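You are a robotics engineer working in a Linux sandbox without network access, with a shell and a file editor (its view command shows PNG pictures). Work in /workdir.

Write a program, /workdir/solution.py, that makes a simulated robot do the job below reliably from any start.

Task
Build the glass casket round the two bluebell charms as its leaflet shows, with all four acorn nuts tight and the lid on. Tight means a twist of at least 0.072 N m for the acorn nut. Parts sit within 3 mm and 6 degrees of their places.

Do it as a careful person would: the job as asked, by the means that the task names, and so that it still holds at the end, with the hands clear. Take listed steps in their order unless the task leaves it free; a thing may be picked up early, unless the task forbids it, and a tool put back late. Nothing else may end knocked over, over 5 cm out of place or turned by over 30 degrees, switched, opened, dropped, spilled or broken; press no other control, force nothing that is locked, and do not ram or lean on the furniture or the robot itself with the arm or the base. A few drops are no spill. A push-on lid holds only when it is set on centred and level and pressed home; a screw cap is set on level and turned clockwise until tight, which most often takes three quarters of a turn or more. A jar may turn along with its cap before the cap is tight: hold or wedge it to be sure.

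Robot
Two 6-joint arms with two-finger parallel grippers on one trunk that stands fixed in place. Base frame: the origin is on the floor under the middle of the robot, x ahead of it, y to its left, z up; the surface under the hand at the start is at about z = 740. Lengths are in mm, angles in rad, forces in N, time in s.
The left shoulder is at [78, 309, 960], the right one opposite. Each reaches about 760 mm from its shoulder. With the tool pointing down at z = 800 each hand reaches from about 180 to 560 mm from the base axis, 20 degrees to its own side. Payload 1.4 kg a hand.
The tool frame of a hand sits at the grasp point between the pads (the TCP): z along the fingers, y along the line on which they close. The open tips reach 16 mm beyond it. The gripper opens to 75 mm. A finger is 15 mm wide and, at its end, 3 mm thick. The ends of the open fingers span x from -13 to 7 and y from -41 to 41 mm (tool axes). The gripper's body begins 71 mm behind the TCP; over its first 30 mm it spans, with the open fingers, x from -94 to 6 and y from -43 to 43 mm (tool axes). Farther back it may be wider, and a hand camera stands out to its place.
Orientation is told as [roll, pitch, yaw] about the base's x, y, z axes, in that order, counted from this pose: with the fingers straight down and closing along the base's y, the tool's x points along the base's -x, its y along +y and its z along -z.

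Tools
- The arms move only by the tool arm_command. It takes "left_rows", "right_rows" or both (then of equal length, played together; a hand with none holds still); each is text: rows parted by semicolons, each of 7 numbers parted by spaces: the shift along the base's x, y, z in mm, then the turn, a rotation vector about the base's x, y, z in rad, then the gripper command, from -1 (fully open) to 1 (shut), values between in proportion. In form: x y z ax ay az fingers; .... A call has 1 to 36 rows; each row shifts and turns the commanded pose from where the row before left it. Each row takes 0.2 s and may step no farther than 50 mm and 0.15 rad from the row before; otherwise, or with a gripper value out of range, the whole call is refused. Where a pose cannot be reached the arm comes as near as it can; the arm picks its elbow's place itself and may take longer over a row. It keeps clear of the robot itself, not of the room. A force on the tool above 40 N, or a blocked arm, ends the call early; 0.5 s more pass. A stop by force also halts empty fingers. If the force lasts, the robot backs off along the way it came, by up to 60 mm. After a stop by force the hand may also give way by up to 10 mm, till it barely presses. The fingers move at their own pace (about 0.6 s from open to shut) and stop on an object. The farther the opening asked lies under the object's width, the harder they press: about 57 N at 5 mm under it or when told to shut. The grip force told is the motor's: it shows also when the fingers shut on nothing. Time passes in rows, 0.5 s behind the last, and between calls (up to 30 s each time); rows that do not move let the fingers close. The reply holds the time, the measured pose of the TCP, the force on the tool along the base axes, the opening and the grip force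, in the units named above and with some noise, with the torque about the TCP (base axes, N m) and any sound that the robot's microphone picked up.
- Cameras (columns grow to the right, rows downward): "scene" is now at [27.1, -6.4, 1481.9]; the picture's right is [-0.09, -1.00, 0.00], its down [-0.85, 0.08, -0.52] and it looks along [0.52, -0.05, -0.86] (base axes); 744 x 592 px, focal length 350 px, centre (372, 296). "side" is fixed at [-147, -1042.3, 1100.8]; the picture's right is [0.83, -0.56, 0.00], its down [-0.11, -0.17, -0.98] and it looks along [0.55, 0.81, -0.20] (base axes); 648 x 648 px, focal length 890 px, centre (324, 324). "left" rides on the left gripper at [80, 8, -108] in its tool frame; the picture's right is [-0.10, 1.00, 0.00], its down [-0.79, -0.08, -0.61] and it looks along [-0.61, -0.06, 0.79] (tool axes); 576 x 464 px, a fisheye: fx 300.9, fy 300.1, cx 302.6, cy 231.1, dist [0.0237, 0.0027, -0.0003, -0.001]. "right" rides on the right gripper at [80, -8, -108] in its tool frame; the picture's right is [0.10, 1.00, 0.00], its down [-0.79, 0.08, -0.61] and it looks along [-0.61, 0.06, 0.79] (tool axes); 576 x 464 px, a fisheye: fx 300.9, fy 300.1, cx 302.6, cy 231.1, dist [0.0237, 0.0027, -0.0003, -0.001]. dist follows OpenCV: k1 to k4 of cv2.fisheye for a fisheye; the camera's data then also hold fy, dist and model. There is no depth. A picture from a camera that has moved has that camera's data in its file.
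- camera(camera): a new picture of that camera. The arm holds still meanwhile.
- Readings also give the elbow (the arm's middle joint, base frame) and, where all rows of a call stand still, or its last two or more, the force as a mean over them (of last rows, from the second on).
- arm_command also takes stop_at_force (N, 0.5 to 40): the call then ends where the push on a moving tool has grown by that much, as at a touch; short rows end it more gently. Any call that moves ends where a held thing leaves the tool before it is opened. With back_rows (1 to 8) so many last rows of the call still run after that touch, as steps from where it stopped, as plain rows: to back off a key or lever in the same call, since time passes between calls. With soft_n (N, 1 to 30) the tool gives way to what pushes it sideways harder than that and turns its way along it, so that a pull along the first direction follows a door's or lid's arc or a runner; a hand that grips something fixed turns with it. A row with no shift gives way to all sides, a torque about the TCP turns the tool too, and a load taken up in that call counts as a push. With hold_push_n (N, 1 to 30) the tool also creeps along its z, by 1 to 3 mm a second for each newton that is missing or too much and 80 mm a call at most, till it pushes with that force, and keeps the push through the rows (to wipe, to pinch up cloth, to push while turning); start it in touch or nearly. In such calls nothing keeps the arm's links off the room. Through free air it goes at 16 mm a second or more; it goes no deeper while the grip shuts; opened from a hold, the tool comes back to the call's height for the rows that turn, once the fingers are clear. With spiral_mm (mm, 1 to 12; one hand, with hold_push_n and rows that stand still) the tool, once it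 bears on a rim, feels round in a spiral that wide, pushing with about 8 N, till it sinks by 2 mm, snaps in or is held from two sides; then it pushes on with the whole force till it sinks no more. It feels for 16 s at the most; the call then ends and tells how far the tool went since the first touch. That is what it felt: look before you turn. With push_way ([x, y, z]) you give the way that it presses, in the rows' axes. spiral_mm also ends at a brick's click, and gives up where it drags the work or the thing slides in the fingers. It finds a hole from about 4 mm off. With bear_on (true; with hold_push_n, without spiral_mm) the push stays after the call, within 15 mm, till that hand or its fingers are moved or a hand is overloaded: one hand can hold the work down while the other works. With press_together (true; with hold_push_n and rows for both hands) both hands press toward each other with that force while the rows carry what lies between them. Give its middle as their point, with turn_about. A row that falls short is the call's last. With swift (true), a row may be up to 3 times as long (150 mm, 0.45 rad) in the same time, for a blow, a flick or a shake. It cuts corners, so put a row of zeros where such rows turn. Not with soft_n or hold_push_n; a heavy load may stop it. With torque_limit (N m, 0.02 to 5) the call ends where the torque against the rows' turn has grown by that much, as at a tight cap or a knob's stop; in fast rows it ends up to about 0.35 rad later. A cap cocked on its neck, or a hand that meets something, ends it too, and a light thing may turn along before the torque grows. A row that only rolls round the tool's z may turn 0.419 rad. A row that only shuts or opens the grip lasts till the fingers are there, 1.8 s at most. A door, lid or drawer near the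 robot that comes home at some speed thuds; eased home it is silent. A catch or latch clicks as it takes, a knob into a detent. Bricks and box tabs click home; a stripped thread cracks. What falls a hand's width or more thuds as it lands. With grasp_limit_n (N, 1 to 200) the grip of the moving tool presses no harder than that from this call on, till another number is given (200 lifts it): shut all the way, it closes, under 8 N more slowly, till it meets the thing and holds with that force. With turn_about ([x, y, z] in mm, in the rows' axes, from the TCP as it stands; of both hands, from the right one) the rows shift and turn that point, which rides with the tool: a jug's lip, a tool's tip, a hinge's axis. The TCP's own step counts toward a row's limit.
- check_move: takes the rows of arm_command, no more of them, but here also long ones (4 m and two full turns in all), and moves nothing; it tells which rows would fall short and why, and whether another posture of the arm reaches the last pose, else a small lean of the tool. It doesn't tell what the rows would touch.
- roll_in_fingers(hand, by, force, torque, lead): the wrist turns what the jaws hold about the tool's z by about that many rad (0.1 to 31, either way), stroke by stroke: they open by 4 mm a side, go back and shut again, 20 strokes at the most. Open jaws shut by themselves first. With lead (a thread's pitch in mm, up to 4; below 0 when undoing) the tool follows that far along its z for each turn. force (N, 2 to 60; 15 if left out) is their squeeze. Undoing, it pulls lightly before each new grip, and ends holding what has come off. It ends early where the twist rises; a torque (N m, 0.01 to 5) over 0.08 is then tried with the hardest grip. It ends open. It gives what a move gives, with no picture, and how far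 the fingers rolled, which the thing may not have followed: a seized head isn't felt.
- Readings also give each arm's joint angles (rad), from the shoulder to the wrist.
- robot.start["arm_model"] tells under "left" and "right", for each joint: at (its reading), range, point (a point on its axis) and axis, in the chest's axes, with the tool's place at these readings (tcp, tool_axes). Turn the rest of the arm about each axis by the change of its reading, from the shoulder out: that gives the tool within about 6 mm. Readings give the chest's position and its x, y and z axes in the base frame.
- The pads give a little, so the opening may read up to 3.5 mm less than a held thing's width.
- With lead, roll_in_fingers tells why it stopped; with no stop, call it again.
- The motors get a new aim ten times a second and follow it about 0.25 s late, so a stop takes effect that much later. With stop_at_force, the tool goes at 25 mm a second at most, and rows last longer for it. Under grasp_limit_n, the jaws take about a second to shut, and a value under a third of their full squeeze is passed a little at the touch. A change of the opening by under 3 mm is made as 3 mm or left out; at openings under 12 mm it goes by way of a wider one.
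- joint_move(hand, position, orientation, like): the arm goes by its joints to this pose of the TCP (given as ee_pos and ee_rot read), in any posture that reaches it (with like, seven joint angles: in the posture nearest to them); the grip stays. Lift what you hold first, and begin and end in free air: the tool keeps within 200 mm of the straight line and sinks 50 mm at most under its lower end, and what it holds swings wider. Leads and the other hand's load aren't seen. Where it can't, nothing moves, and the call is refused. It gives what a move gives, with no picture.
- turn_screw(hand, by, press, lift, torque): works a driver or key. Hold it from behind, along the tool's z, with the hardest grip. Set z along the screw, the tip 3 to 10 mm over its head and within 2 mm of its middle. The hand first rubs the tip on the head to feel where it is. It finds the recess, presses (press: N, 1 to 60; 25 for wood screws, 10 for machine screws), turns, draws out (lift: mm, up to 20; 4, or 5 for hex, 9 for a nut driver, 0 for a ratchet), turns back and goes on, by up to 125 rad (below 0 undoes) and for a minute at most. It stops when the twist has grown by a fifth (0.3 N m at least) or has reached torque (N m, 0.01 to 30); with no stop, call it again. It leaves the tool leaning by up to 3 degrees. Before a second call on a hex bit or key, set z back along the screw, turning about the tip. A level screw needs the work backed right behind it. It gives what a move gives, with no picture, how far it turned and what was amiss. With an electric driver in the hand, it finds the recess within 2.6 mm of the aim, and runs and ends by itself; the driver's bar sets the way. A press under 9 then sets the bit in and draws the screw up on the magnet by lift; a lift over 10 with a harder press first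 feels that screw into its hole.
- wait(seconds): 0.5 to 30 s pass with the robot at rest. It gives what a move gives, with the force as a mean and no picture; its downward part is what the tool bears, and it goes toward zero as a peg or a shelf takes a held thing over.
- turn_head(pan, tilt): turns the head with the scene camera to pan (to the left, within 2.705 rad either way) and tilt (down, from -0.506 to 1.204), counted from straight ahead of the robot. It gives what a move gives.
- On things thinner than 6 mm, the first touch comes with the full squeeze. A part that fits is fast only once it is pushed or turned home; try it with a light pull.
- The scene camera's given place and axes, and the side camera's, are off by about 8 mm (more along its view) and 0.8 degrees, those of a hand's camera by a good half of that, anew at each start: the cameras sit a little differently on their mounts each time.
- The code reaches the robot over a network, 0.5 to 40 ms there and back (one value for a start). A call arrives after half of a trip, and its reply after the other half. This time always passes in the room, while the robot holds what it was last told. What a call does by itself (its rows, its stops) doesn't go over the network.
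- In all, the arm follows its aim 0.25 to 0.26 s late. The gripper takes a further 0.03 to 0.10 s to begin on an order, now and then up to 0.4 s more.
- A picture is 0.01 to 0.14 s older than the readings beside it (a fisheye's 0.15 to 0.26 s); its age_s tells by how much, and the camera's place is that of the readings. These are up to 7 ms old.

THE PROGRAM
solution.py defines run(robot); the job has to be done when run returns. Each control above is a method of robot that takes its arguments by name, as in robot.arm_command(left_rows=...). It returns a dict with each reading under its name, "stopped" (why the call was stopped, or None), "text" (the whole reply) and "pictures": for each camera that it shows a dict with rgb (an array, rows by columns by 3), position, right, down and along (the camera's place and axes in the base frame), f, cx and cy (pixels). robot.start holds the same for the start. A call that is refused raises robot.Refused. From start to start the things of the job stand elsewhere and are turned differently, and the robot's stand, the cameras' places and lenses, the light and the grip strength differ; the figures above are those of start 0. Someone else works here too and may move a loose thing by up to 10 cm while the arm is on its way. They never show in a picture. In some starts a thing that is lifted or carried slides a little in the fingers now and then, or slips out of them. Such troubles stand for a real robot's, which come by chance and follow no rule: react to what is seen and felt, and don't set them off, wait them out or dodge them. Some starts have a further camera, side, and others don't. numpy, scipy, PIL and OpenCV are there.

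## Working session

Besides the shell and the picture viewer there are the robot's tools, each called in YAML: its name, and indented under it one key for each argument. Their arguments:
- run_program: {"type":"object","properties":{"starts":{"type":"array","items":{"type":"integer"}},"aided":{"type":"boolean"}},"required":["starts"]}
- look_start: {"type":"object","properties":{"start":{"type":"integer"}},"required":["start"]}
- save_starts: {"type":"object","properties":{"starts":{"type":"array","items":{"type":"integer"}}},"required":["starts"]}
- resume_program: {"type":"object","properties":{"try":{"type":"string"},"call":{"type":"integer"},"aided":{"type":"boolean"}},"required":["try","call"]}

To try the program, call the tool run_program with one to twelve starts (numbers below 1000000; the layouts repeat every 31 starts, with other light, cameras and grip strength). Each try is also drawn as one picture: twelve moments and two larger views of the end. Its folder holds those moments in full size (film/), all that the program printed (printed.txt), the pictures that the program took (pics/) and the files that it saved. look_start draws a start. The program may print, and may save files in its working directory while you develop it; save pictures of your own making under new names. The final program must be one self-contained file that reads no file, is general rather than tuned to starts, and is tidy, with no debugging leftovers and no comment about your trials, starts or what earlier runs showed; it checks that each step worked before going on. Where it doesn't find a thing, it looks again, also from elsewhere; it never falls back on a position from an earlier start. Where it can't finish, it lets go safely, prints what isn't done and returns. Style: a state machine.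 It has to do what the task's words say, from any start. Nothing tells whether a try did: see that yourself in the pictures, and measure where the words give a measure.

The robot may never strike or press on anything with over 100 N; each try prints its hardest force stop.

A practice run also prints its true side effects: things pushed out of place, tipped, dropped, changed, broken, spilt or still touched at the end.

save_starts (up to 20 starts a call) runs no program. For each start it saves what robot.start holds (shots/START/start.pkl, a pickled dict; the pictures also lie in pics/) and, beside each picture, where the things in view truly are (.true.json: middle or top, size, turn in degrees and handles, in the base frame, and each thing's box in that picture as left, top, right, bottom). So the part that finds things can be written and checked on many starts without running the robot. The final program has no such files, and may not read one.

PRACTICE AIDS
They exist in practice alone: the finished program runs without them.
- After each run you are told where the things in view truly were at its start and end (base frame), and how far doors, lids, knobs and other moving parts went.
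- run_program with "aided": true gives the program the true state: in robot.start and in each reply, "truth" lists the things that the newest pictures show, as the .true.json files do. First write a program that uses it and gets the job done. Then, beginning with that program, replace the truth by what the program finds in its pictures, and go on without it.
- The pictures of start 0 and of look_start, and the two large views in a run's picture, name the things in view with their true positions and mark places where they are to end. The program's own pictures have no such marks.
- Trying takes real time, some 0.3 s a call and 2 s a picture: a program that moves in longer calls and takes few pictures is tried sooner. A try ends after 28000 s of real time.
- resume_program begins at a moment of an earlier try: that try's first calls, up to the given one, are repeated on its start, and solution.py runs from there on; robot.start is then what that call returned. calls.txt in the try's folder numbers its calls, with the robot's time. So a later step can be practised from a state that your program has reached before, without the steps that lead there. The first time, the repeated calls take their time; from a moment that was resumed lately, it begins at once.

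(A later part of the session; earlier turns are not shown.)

View /workdir/pics/m.png

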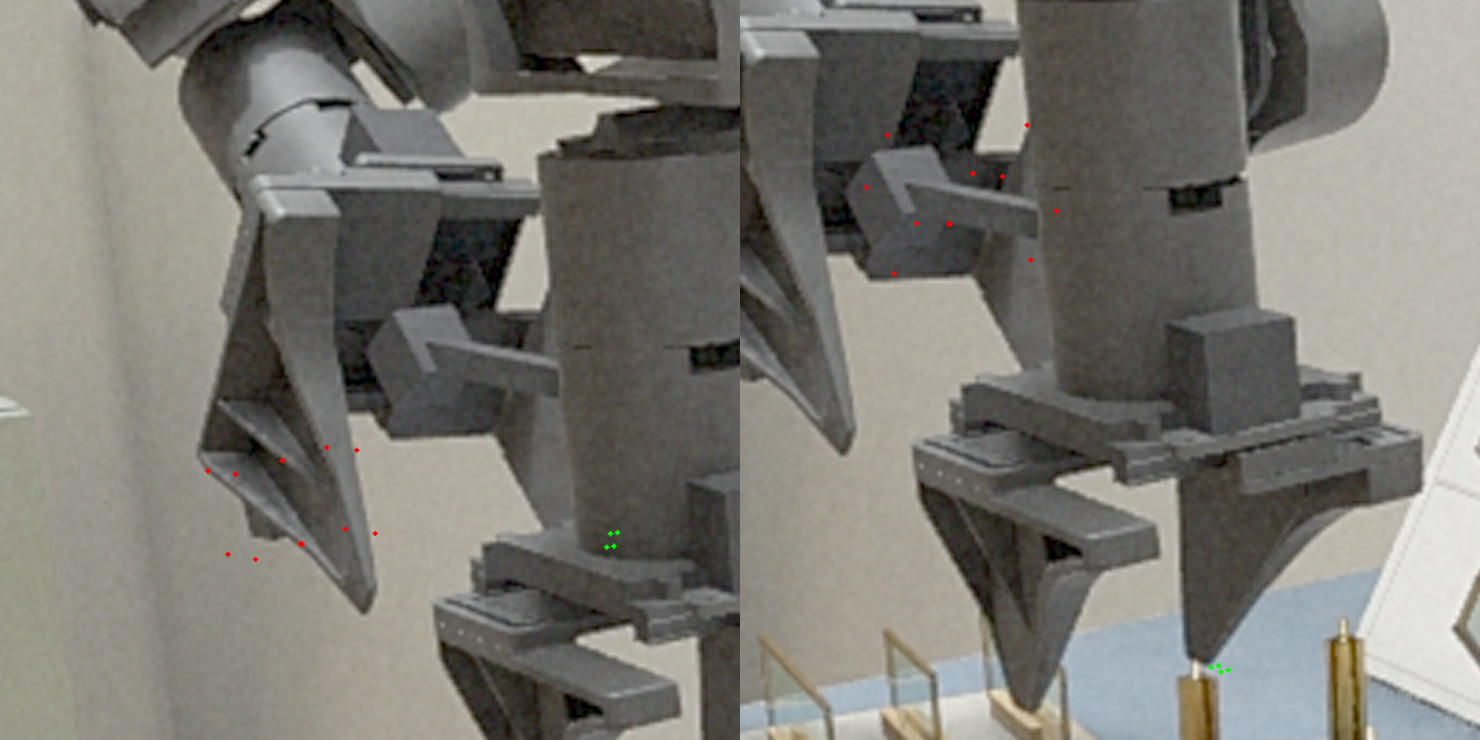

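```bash
cd /workdir; ls; ls src dev; wc -l src/*.py dev/*.py; cat build.py; cat src/a_geometry.py
```

```text
an4.py
an5.py
build.py
bund.py
cal1.py
cal2.py
cal3.py
crop.py
dev
g_base.pkl
g_base.py
g_fing.pkl
g_fing.py
g_rest.py
kin.py
lib.py
lst.py
mont.py
pics
runs
shots
show.py
solution.py
src
start0
t.py
dev:
base0.py
dbg.py
e1.py
e2.py
e3.py
e4.py
e5.py
e6.py
fit0.py
vis0.py
x1.py

src:
a_geometry.py
b_vision.py
c_shapes.py
d_arm.py
  163 src/a_geometry.py
  258 src/b_vision.py
  151 src/c_shapes.py
  261 src/d_arm.py
   79 dev/base0.py
   24 dev/dbg.py
   19 dev/e1.py
   47 dev/e2.py
   37 dev/e3.py
   13 dev/e4.py
   32 dev/e5.py
   17 dev/e6.py
  118 dev/fit0.py
   44 dev/vis0.py
   33 dev/x1.py
 1296 total
import sys,glob
src=''.join(open(f).read() for f in sorted(glob.glob('/workdir/src/*.py')))
extra=''.join('\n\n'+open('/workdir/dev/'+n+'.py').read() for n in sys.argv[1:])
open('/workdir/solution.py','w').write(src+extra)
compile(src+extra,'solution.py','exec')
"""Builds the glass casket: cushion, charms, panes, rim, acorn nuts, lid.

Lengths are in mm, angles in rad. A pose is a 4 x 4 matrix in the base frame.
"""
import itertools

import cv2
import numpy as np

TABLE = 740.0
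DEG = np.pi / 180
DOWN = np.diag([-1.0, 1.0, -1.0])
UP = np.array([0.0, 0.0, 1.0])
norm = np.linalg.norm


class Trouble(Exception):
    """A step did not work out; the state machine decides what to try next."""


# ---------------------------------------------------------------- poses

def rot(v):
    return cv2.Rodrigues(np.array(v, float))[0]


def log(R):
    return cv2.Rodrigues(np.array(R, float))[0].ravel()


def rx(a):
    c, s = np.cos(a), np.sin(a)
    return np.array([[1, 0, 0], [0, c, -s], [0, s, c]])


def ry(a):
    c, s = np.cos(a), np.sin(a)
    return np.array([[c, 0, s], [0, 1, 0], [-s, 0, c]])


def rz(a):
    c, s = np.cos(a), np.sin(a)
    return np.array([[c, -s, 0], [s, c, 0], [0, 0, 1]])


def pose(R=None, p=(0, 0, 0)):
    T = np.eye(4)
    T[:3, 3] = p
    if R is not None:
        T[:3, :3] = R
    return T


def inv(T):
    return pose(T[:3, :3].T, -T[:3, :3].T @ T[:3, 3])


def apply(T, P):
    return np.asarray(P, float) @ T[:3, :3].T + T[:3, 3]


def shift(x=0.0, y=0.0, z=0.0):
    return pose(None, (x, y, z))


def flat(x, y, z, yaw):
    return pose(rz(yaw), (x, y, z))


def twist(v):
    return pose(rot(v[3:]), v[:3])


def between(A, B):
    """Shift and turn, along the base's axes, that bring pose A to pose B."""
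    return np.r_[B[:3, 3] - A[:3, 3], log(B[:3, :3] @ A[:3, :3].T)]


def moved(T, step):
    return pose(rot(step[3:]) @ T[:3, :3], T[:3, 3] + step[:3])


def heading(T):
    return np.arctan2(T[1, 0] - T[0, 1], T[0, 0] + T[1, 1])


def slant(T):
    return np.arccos(np.clip(T[2, 2], -1, 1))


def wrap(a, period=2 * np.pi):
    return (a + period / 2) % period - period / 2


def unit(v):
    return np.asarray(v, float) / (norm(v) + 1e-12)


def levelled(T):
    return flat(*T[:3, 3], heading(T))


def hand_pose(p, yaw, tilt=0.0, lean=0.0):
    """Tool pose; tilt swings the fingers away from the camera, lean to the side."""
    return pose(rz(yaw) @ ry(-tilt) @ rx(lean) @ DOWN, p)


# ---------------------------------------------------------------- arm kinematics

JOINT_LOW = np.array([-2.583, -1.535, 0.035, -1.535, 0.035, -2.059])
JOINT_HIGH = np.array([3.019, 2.059, 3.054, 1.535, 3.106, 2.059])
UPPER_ARM, FOREARM, WRIST = 264.0, np.array([245.0, 0, 60]), 74.0
WRIST_TO_TCP = np.array([-44.0, 0, -166.3])
LINK_MASS = np.array([0, 1.3, 1.0, 0.45, 0.35, 0.6])


def shoulder(side):
    return np.array([60.0, 300.0 * side, 960.0])


def chain(side, q):
    """The tool pose, and a point on and the direction of each joint's axis."""
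    points, axes = np.zeros((6, 3)), np.zeros((6, 3))
    R, points[0], axes[0] = rz(-side * q[0]), shoulder(side), -side * UP
    points[1], axes[1:4] = points[0] + 20 * R[:, 0], R[:, 1]
    R = R @ ry(q[1])
    points[2] = points[1] + UPPER_ARM * R[:, 2]
    R = R @ ry(q[2] - np.pi / 2)
    points[3] = points[2] + R @ FOREARM
    R = R @ ry(q[3] - np.pi / 2)
    points[4:], axes[4] = points[3] - WRIST * R[:, 2], side * R[:, 0]
    R = R @ rx(side * (q[4] - np.pi / 2)) @ rz(side * q[5])
    axes[5] = side * R[:, 2]
    return pose(R @ DOWN, points[5] + R @ WRIST_TO_TCP), points, axes


def forward(side, q):
    return chain(side, q)[0]


def inverse(side, T):
    """Joint angles for a tool pose, and the reach that the arm has to spare there."""
    w = apply(T, WRIST_TO_TCP) - shoulder(side)
    azimuth = np.arctan2(w[1], w[0])
    M = rz(-azimuth) @ T[:3, :3] @ DOWN
    pitch, roll = np.arctan2(M[0, 2], M[2, 2]), np.arcsin(np.clip(-M[1, 2], -1, 1))
    N = (ry(pitch) @ rx(roll)).T @ M
    x, z = np.hypot(w[0], w[1]) - 20 + WRIST * np.sin(pitch), w[2] + WRIST * np.cos(pitch)
    a, b, d = UPPER_ARM, norm(FOREARM), np.hypot(x, z)
    bend = np.arccos(np.clip((d * d - a * a - b * b) / (2 * a * b), -1, 1))
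    lift = np.arctan2(x, z) - np.arctan2(b * np.sin(bend), a + b * np.cos(bend))
    elbow = bend + np.arctan2(FOREARM[2], FOREARM[0])
    return np.array([-side * azimuth, lift, elbow, pitch - lift - elbow + np.pi,
                     side * roll + np.pi / 2, side * np.arctan2(N[1, 0], N[0, 0])]), a + b - d


def gravity_torques(side, q):
    T, points, axes = chain(side, q)
    centres = (points + np.vstack([points[1:], apply(T, (-35, 0, -90))])) / 2
    centres[5] = apply(T, (-35, 0, -90))
    mass = np.cumsum(LINK_MASS[::-1])[::-1, None]
    moment = np.cumsum((centres * LINK_MASS[:, None])[::-1], 0)[::-1] - mass * points
    return 9.8e-3 * (moment[:, 0] * axes[:, 1] - moment[:, 1] * axes[:, 0])
```

```bash
cd /workdir; cat src/b_vision.py src/c_shapes.py
```

```text
# ---------------------------------------------------------------- pictures

class View:
    """A picture with its lens and the camera's pose."""

    def __init__(self, picture):
        self.picture, self.rgb = picture, picture["rgb"]
        self.focal = np.array([picture["f"], picture.get("fy", picture["f"])])
        self.centre = np.array([picture["cx"], picture["cy"]])
        self.dist = picture.get("dist")
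        axes = np.array([picture["right"], picture["down"], picture["along"]], float).T
        self.pose = pose(rot(log(axes)), picture["position"])
        self.size = np.array(self.rgb.shape[1::-1])
        self.image = cv2.GaussianBlur(self.rgb.astype(np.float32), (0, 0), 0.6)
        self.hidden, self.maps = np.zeros(self.rgb.shape[:2], np.uint8), None

    def _stretch(self, angle):
        t, k = np.minimum(angle * angle, 2.5), self.dist
        return 1 + t * (k[0] + t * (k[1] + t * (k[2] + t * k[3])))

    def project(self, P):
        """Pixels of points that are given in the camera's frame."""
        if self.dist is None:
            scale = 1 / np.maximum(P[..., 2], 1e-3)
        else:
            r = np.maximum(np.hypot(P[..., 0], P[..., 1]), 1e-9)
            angle = np.arctan2(r, P[..., 2])
            scale = angle * self._stretch(angle) / r
        return self.centre + self.focal * P[..., :2] * scale[..., None]

    def pixel(self, P):
        return self.project(apply(inv(self.pose), P))

    def ray(self, uv):
        xy = (np.asarray(uv, float) - self.centre) / self.focal
        r = np.maximum(norm(xy, axis=-1, keepdims=True), 1e-9)
        angle = np.arctan(r) if self.dist is None else r
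        if self.dist is not None:
            for _ in range(8):
                angle = r / self._stretch(angle)
        return np.concatenate([xy / r * np.sin(angle), np.cos(angle)], -1)

    def on_level(self, uv, z):
        d = self.ray(uv) @ self.pose[:3, :3].T
        return self.pose[:3, 3] + d * (z - self.pose[2, 3]) / d[..., 2:]

    def sample(self, uv, image=None):
        image = self.image if image is None else image
        grid = uv.reshape(-1, uv.shape[-2], 2).astype(np.float32)
        out = cv2.remap(image, grid, None, cv2.INTER_LINEAR, borderMode=cv2.BORDER_REPLICATE)
        return out.reshape(uv.shape[:-1] + image.shape[2:])

    def shows(self, uv):
        inside = ((uv > 3) & (uv < self.size - 4)).all(-1)
        at = np.clip(np.round(uv), 0, self.size - 1).astype(int)
        return inside & (self.hidden[at[..., 1], at[..., 0]] == 0)

    def hide(self, P, margin=3):
        """Marks the outline of a convex body (corners in the camera's frame) as not to be used."""
        corners = P[cv2.convexHull(self.project(P).astype(np.float32), returnPoints=False).ravel()]
        steps = np.linspace(0, 1, 6)[:-1, None]
        edge = corners[:, None] * (1 - steps) + np.roll(corners, -1, 0)[:, None] * steps
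        outline = np.round(self.project(edge.reshape(-1, 3))).astype(np.int32)
        cv2.fillPoly(self.hidden, [outline], 1)
        cv2.polylines(self.hidden, [outline], True, 1, 2 * margin + 1)


# ---------------------------------------------------------------- edge models

def box_corners(low, high):
    return np.array(list(itertools.product(*zip(low, high))), float)


class Shape:
    """The edges of a thing as sample points, with boxes that may hide them."""

    def __init__(self):
        self.points, self.tangents = np.zeros((0, 3)), np.zeros((0, 3))
        self.rods, self.boxes = [], []

    def _add(self, points, tangents):
        self.points = np.vstack([self.points, points])
        self.tangents = np.vstack([self.tangents, tangents])

    def line(self, a, b, count, trim=1.0):
        a, b = np.array(a, float), np.array(b, float)
        length, along = norm(b - a), unit(b - a)
        at = np.linspace(trim, length - trim, count) if count > 1 else np.array([length / 2])
        self._add(a + at[:, None] * along, np.tile(along, (count, 1)))

    def loop(self, corners, z, counts, trim=1.0):
        for i, a in enumerate(corners):
            self.line([*a, z], [*corners[(i + 1) % len(corners)], z], counts[i % len(counts)], trim)

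    def rectangle(self, x, y, z, counts):
        self.loop([(-x, -y), (x, -y), (x, y), (-x, y)], z, counts, 3)

    def circle(self, centre, radius, count):
        a = np.arange(count) * 2 * np.pi / count
        self._add(np.array(centre) + radius * np.c_[np.cos(a), np.sin(a), 0 * a],
                  np.c_[-np.sin(a), np.cos(a), 0 * a])

    def rod(self, a, b, radius, count):
        self.rods.append((np.array(a, float), np.array(b, float), radius, count))

    def box(self, a, b):
        self.boxes.append((np.minimum(a, b), np.maximum(a, b)))

    def edges(self, eye):
        """Points and tangents of the edges that an eye at that place sees."""
        points, tangents = [self.points], [self.tangents]
        for a, b, radius, count in self.rods:
            along = unit(b - a)
            toward = eye - a - along * ((eye - a) @ along)
            sine = radius / norm(toward)
            aside = np.cross(along, unit(toward)) * np.sqrt(max(1 - sine * sine, 0))
            for s in (1, -1):
                points.append(np.linspace(a, b, count) + radius * (s * aside + unit(toward) * sine))
                tangents.append(np.tile(along, (count, 1)))
        points, tangents = np.vstack(points), np.vstack(tangents)
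        if not self.boxes:
            return points, tangents
        low, high = np.array(self.boxes).transpose(1, 0, 2)
        d = (eye - points)[:, None] + 1e-7
        a, b = (low + 0.12 - points[:, None]) / d, (high - 0.12 - points[:, None]) / d
        enter, leave = np.minimum(a, b).max(2), np.maximum(a, b).min(2)
        seen = ~((leave > np.maximum(enter, 0)) & (enter < 1)).any(1)
        return points[seen], tangents[seen]


class Turned(Shape):
    """A convex body of revolution about z: its outline counts as an edge, too."""

    def __init__(self, profile):
        super().__init__()
        a = np.arange(40) * np.pi / 20
        self.skin = np.vstack([np.c_[r * np.cos(a), r * np.sin(a), z + 0 * a] for z, r in profile])

    def edges(self, eye):
        ahead = unit(self.skin.mean(0) - eye)
        across = unit(np.cross(ahead, np.eye(3)[abs(ahead).argmin()]))
        rays = self.skin - eye
        seen = np.c_[rays @ across, rays @ np.cross(ahead, across)] / (rays @ ahead)[:, None] * 1000
        hull = cv2.convexHull(seen.astype(np.float32), returnPoints=False).ravel()
        hull = np.r_[hull, hull[0]]
        run = np.r_[0, np.cumsum(norm(np.diff(seen[hull], axis=0), axis=1))]
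        at = (np.arange(48) + np.array([[0], [-0.4], [0.4]])) * run[-1] / 48 % run[-1]
        outline, before, after = np.stack([np.interp(at, run, c) for c in self.skin[hull].T], -1)
        tangents = after - before - np.outer((after - before) @ ahead, ahead)
        points, inner = super().edges(eye)
        return np.vstack([outline, points]), np.vstack([tangents / norm(tangents, axis=1)[:, None], inner])


def edge_pixels(view, shape, T):
    """Usable edge points of a shape at pose T, with their pixels, tangents and normals."""
    points, tangents = shape.edges(apply(inv(T), view.pose[:3, 3]))
    seen = inv(view.pose) @ T
    uv = view.project(apply(seen, points))
    along = view.project(apply(seen, points + 0.2 * tangents)) - uv
    length = norm(along, axis=1)
    keep = view.shows(uv) & (length * norm(seen[:3, 3]) > 12)
    along = along[keep] / length[keep, None]
    return points[keep], uv[keep], along, np.c_[-along[:, 1], along[:, 0]]


def nearest_edges(view, uv, along, normal, span, sigma):
    """Offset along the normal, and weight, of the likeliest colour step near each pixel."""
    offsets = np.arange(-span - 1.5, span + 1.51, 0.5)
    grid = uv[:, None] + offsets[None, :, None] * normal[:, None]
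    profile = sum(view.sample(grid + s * along[:, None]) for s in (-1, 0, 1)) / 3
    step = norm(profile[:, 2:] - profile[:, :-2], axis=2)
    mid, offsets = step[:, 1:-1], offsets[2:-2]
    peak = (mid >= step[:, :-2]) & (mid > step[:, 2:])
    merit = peak * mid / (mid + 15) * np.exp(-0.5 * (offsets / sigma) ** 2)
    i, j = np.arange(len(uv)), merit.argmax(1)
    a, b, c = step[i, j], step[i, j + 1], step[i, j + 2]
    found = (merit[i, j] > 0) & (b > 4)
    return found * (offsets[j] + 0.25 * (a - c) / np.minimum(a - 2 * b + c, -1e-6)), found * b / (b + 15)


class Fit:
    """A shape's pose, how well it fits, on how many points, and how sure it is."""

    def __init__(self, T, score=0.0, count=0, information=None):
        self.pose, self.score, self.count, self.information = T, score, count, information


def best(fits):
    return max(fits, key=lambda fit: fit.score, default=Fit(None))


FREE = (20, 20, 20, 0.15, 0.15, 0.15)


def refine(views, shape, T, spread=FREE, span=8, prior=None):
    """Moves a shape from T until its edges lie on those of the pictures, held to `prior` within `spread`."""
    prior, stiffness = T if prior is None else prior, np.diag(1 / np.square(spread))
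    steps = np.diag([0.01] * 3 + [1e-4] * 3)
    for reach, sigma in ((8, 6), (6, 4), (4, 3), (3, 2), (2, 1.5), (2, 1), (2, 1)):
        if reach > span:
            continue
        matches = []
        for view in views:
            points, uv, along, normal = edge_pixels(view, shape, T)
            if len(points) >= 12:
                offset, strength = nearest_edges(view, uv, along, normal, reach, sigma)
                matches.append((view, points, uv + offset[:, None] * normal, normal, strength, offset))
        if not matches:
            return Fit(T)
        strength, offset = (np.concatenate([match[i] for match in matches]) for i in (4, 5))
        for _ in range(2):
            trials = [T] + [moved(T, step) for step in steps]
            miss = np.hstack([((view.pixel(np.array([apply(A, points) for A in trials])) - target) * normal).sum(2)
                              for view, points, target, normal, _, _ in matches])
            J = (miss[1:] - miss[0]).T / steps.diagonal()
            weight = strength / (1 + (miss[0] / (0.4 * sigma)) ** 2) / (0.5 * sigma) ** 2
            information = J.T @ (J * weight[:, None])
            pull = J.T @ (weight * miss[0]) + stiffness @ between(prior, T)
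            T = moved(T, -np.linalg.solve(information + stiffness, pull))
    return Fit(T, (strength * np.exp(-0.5 * (offset / 0.6) ** 2)).mean(), len(offset), information)


def edge_maps(view):
    """Edge strength of the picture for eight directions of the normal."""
    if view.maps is None:
        gx, gy = (cv2.Sobel(view.image, cv2.CV_32F, *d, scale=1 / 8) for d in ((1, 0), (0, 1)))
        xx, xy, yy = (gx * gx).sum(2), (gx * gy).sum(2), (gy * gy).sum(2)
        across = [np.sqrt(abs(xx * np.cos(a) ** 2 + xy * np.sin(2 * a) + yy * np.sin(a) ** 2))
                  for a in np.arange(8) * np.pi / 8]
        clean = [np.maximum(across[i] - across[i - 4], 0) * (view.hidden == 0) for i in range(8)]
        view.maps = [cv2.GaussianBlur((c / (c + 8)).astype(np.float32), (0, 0), 1.2) for c in clean]
    return view.maps


def slide(view, shape, guesses, span):
    """Slides each guessed pose over the picture to where it fits best; best ones first."""
    maps, found = [np.pad(m, span) for m in edge_maps(view)], []
    for T in guesses:
        _, uv, _, normal = edge_pixels(view, shape, T)
        if len(uv) < 12:
            continue
        bins = np.round(np.arctan2(normal[:, 1], normal[:, 0]) * 8 / np.pi).astype(int) % 8
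        total = sum(maps[b][y:y + 2 * span + 1, x:x + 2 * span + 1]
                    for (x, y), b in zip(np.round(uv).astype(int), bins))
        move = np.array(np.unravel_index(total.argmax(), total.shape))[::-1] - span
        middle = uv.mean(0)
        turn = rot(np.cross(view.ray(middle), view.ray(middle + move)))
        found.append((total.max() / (len(uv) + 20), view.pose @ pose(turn) @ inv(view.pose) @ T))
    return [T for _, T in sorted(found, key=lambda f: -f[0])]


def search(view, shape, T, span, turns=(-0.08, -0.04, 0, 0.04, 0.08), scales=(0.95, 1, 1.05), **options):
    """Fits a shape that lies within `span` pixels of pose T."""
    sight = T[:3, 3] - view.pose[:3, 3]
    guesses = [moved(T, np.r_[sight * (scale - 1), 0, 0, turn]) for turn in turns for scale in scales]
    return best(refine([view], shape, guess, **options) for guess in slide(view, shape, guesses, span)[:3])


# ---------------------------------------------------------------- the parts (origin: middle of the underside)

CORNERS = np.array([(1, 1), (-1, 1), (-1, -1), (1, -1)])
STUDS = CORNERS * (57.0, 37.0)
FLOOR, POST_TOP, STUD_TOP = 11.6, 58.0, 67.0
BOARD, RIM_THICK, RIM_REST = 8.0, 4.0, 17.0
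PANE_HEIGHT, PANE_PITCH = 45.5, 48.0
RECESS, RECESS_FLOOR = 26.2, 9.0
NUT_PROFILE = ((0, 5.6), (0.7, 6.4), (8.3, 6.4), (9, 6.0), (11, 5.6), (13, 4.8), (15, 3.5), (16.5, 2.1), (18, 0.3))


def base_shape():
    shape = Shape()
    shape.box((-64.75, -44.8, 7.8), (64.75, 44.8, FLOOR))
    for z in (7.8, FLOOR):
        shape.rectangle(64.75, 44.8, z, (20, 14))
    o, s, d = 6, 1.9, 2.6
    section = np.array([(o, o), (-o, o), (-o, s), (-d, s), (-d, -s), (-o, -s),
                        (-o, -o), (-s, -o), (-s, -d), (s, -d), (s, -o), (o, -o)])
    for sign, stud in zip(CORNERS, STUDS):
        outline = stud + section * sign
        shape.loop(outline, POST_TOP, (5, 2, 1, 1, 1, 2, 2, 1, 1, 1, 2, 5), 1.2)
        for i in (0, 1, 2, 5, 6, 7, 10, 11):
            shape.line([*outline[i], FLOOR], [*outline[i], POST_TOP], 9, 3)
        for a, b in (((-d, -d), (o, o)), ((-o, s), (o, o)), ((s, -o), (o, o)), ((-o, -o), (-s, -s))):
            shape.box([*(stud + sign * a), FLOOR], [*(stud + sign * b), POST_TOP])
        shape.rod([*stud, POST_TOP + 2], [*stud, STUD_TOP - 2], 2, 4)
        shape.box([*(stud - 1.3), POST_TOP], [*(stud + 1.3), STUD_TOP])
    for sign in (1, -1):
        shape.rod((-35, sign * 30.8, 12.7), (35, sign * 30.8, 12.7), 0.85, 14)
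        shape.rod((sign * 50.7, -17, 12.7), (sign * 50.7, 17, 12.7), 0.85, 8)
    return shape


def rim_shape():
    shape = Shape()
    for z in (0.5, RIM_THICK):
        shape.rectangle(63.85, 43.9, z, (20, 14))
        shape.rectangle(51.1, 31.05, z, (16, 10))
    for sign in (1, -1):
        shape.box((-63.85, sign * 31.05, 0.5), (63.85, sign * 43.9, RIM_THICK))
        shape.box((sign * 51.1, -43.9, 0.5), (sign * 63.85, 43.9, RIM_THICK))
    for stud in STUDS:
        shape.circle([*stud, RIM_THICK], 2.4, 8)
    return shape


def lid_shape():
    shape, x, y, c = Shape(), 56, 36, 11
    outline = [(c - x, -y), (x - c, -y), (x, c - y), (x, y - c), (x - c, y), (c - x, y), (-x, y - c), (-x, c - y)]
    shape.loop(outline, 10, (18, 3, 10, 3), 1.5)
    shape.rectangle(46, 26, 10, (16, 10))
    shape.box((-4.5, -4.5, 14), (4.5, 4.5, 26))
    shape.rod((0, 0, 20), (0, 0, 24.5), 7, 5)
    return shape


def cushion_shape():
    shape = Shape()
    shape.rectangle(49, 29, 12, (18, 10))
    shape.rectangle(48.4, 28.4, 0.3, (18, 10))
    shape.box((-49, -29, 7), (49, 29, 12))
    shape.box((-48.4, -28.4, 0.3), (48.4, 28.4, 8))
    for sign in (1, -1):
        shape.circle((sign * RECESS, 0, 12), 18.4, 24)
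    return shape


def charm_shape():
    """The bail points along x."""
    shape = Turned(((0, 16.5), (0.5, 17), (9.5, 17), (10, 16.5)))
    shape.circle((0, 0, 10), 14.8, 24)
    return shape


def add_pane(shape, half, y=0.0, z=0.0, covered=0.0):
    top, frame = z + PANE_HEIGHT, 3.3
    for s in (1, -1):
        face = y + 1.5 * s
        shape.line((-half, face, top), (half, face, top), 12, 3)
        shape.line((-half, face, top - frame), (half, face, top - frame), 12, 4)
        for end in (half, -half, half - frame, frame - half):
            shape.line((end, face, z + covered), (end, face, top), 7, 4)
        shape.box((s * half, y - 1.5, z), (s * (half - frame), y + 1.5, top))
    shape.box((-half, y - 1.5, top - frame), (half, y + 1.5, top))


def rack_shape(halves=(34, 54, 34, 54)):
    shape = Shape()
    shape.rectangle(64.7, 94.6, BOARD, (16, 22))
    for k, half in enumerate(halves):
        y = (k - 1.5) * PANE_PITCH
        if half:
            add_pane(shape, half, y, BOARD, 2)
        for s in (1, -1):
            for side, z in ((2.27, 19.6), (7.9, 19.6), (7.9, BOARD)):
                shape.line((-28.5, y + s * side, z), (28.5, y + s * side, z), 8, 2)
            shape.box((-28.5, y + s * 2.27, BOARD), (28.5, y + s * 7.9, 19.6))
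    return shape


# ---------------------------------------------------------------- the gripper (tool frame)

FINGER_INNER = np.array([(5.78, 0.19, 15.71), (-4.23, 0.2, 15.88), (-16.82, 0.22, 2.19), (-49.52, 2.44, -33.7)])
FINGER_OUTER = np.array([(6.71, 2.53, 16.95), (6.77, 7.67, -11.6), (6.85, 15.44, -30.44),
                         (6.67, 23.58, -49.58), (3.13, 26.12, -64.26)])
CAMERA_AXES = np.array([[-0.0975, -0.7874, -0.6087], [0.9952, -0.0771, -0.0596], [0, -0.6116, 0.7912]])


def nominal_mount(side):
    mirror = np.diag([1, side, 1]) @ CAMERA_AXES @ np.diag([side, 1, 1])
    return pose(rot(log(mirror)), (80, 8 * side, -108))


def open_gripper_shape(side):
    shape = Shape()
    for s in (1, -1):
        inner, outer = ((edge + (0, 37.5, 0)) * (1, s * side, 1) for edge in (FINGER_INNER, FINGER_OUTER))
        for i, count in enumerate((4, 10) if s > 0 else (4, 10, 8)):
            shape.line(inner[i], inner[i + 1], count, 2)
        for i, count in enumerate((12, 8, 8, 4) if s > 0 else (12, 8, 8)):
            shape.line(outer[i], outer[i + 1], count, 2)
    shape.line((7.35, 10 * side, -63.8), (7.35, 26 * side, -63.8), 8, 0)
    shape.line((-0.22, -16 * side, -70.31), (-0.22, 0, -70.31), 8, 0)
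    return shape


def gripper_solids(gap):
    """Convex pieces that cover the gripper as its own camera sees it."""
    tip = np.vstack([FINGER_INNER[:3], FINGER_OUTER[:2], (6.8, 0.5, -11.6), (-28, 1, -11.6)])
    root = np.vstack([FINGER_OUTER[1:], tip[-2:], FINGER_INNER[3], (6.8, 3, -72), (-94, 3, -66), (6.8, 26, -72)])
    fingers = [(piece + (0, gap / 2, 0)) * (1, s, 1) for s in (1, -1) for piece in (tip, root)]
    return fingers + [box_corners((-60, -43, -110), (8, 43, -63))]


def gripper_points():
    """Points on one finger (shut, at y > 0) and on the rest of the hand, for keeping clear of things."""
    finger = []
    for z in (16, 13, 10, 6, 2, -3, -8, -14, -20, -27, -34, -42, -50, -58, -66):
        rear = np.interp(-z, (-16, -2, 34, 50, 62), (-4.5, -17, -50, -72, -94))
        thick = np.interp(-z, (-16, 12, 30, 50, 64), (2.8, 7.7, 15.4, 23.6, 26))
        xs = np.linspace(rear, 6.8, int((6.8 - rear) / 6) + 2)
        finger += [(x, y, z) for x in xs for y in (0.2, thick)]
        finger += [(x, y, z) for x in (rear, 6.8) for y in np.arange(5, thick - 2, 6)]
    body = list(itertools.product(np.linspace(-94, 7, 9), np.linspace(-43, 43, 8), (-71,)))
    body += itertools.product((-94, -44, 7), (-43, 0, 43), (-86, -101))
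    body += [(-44 + 33 * np.cos(a), 33 * np.sin(a), z) for a in np.arange(8) * np.pi / 4 for z in (-130, -170, -210)]
    camera = box_corners((-15, -22, -28), (15, 22, 2))[:, [1, 0, 2]] @ CAMERA_AXES.T + (80, 0, -108)
    return np.array(finger), np.vstack([body, camera, (camera + camera[::-1][[4, 5, 6, 7, 0, 1, 2, 3]]) / 2])
```

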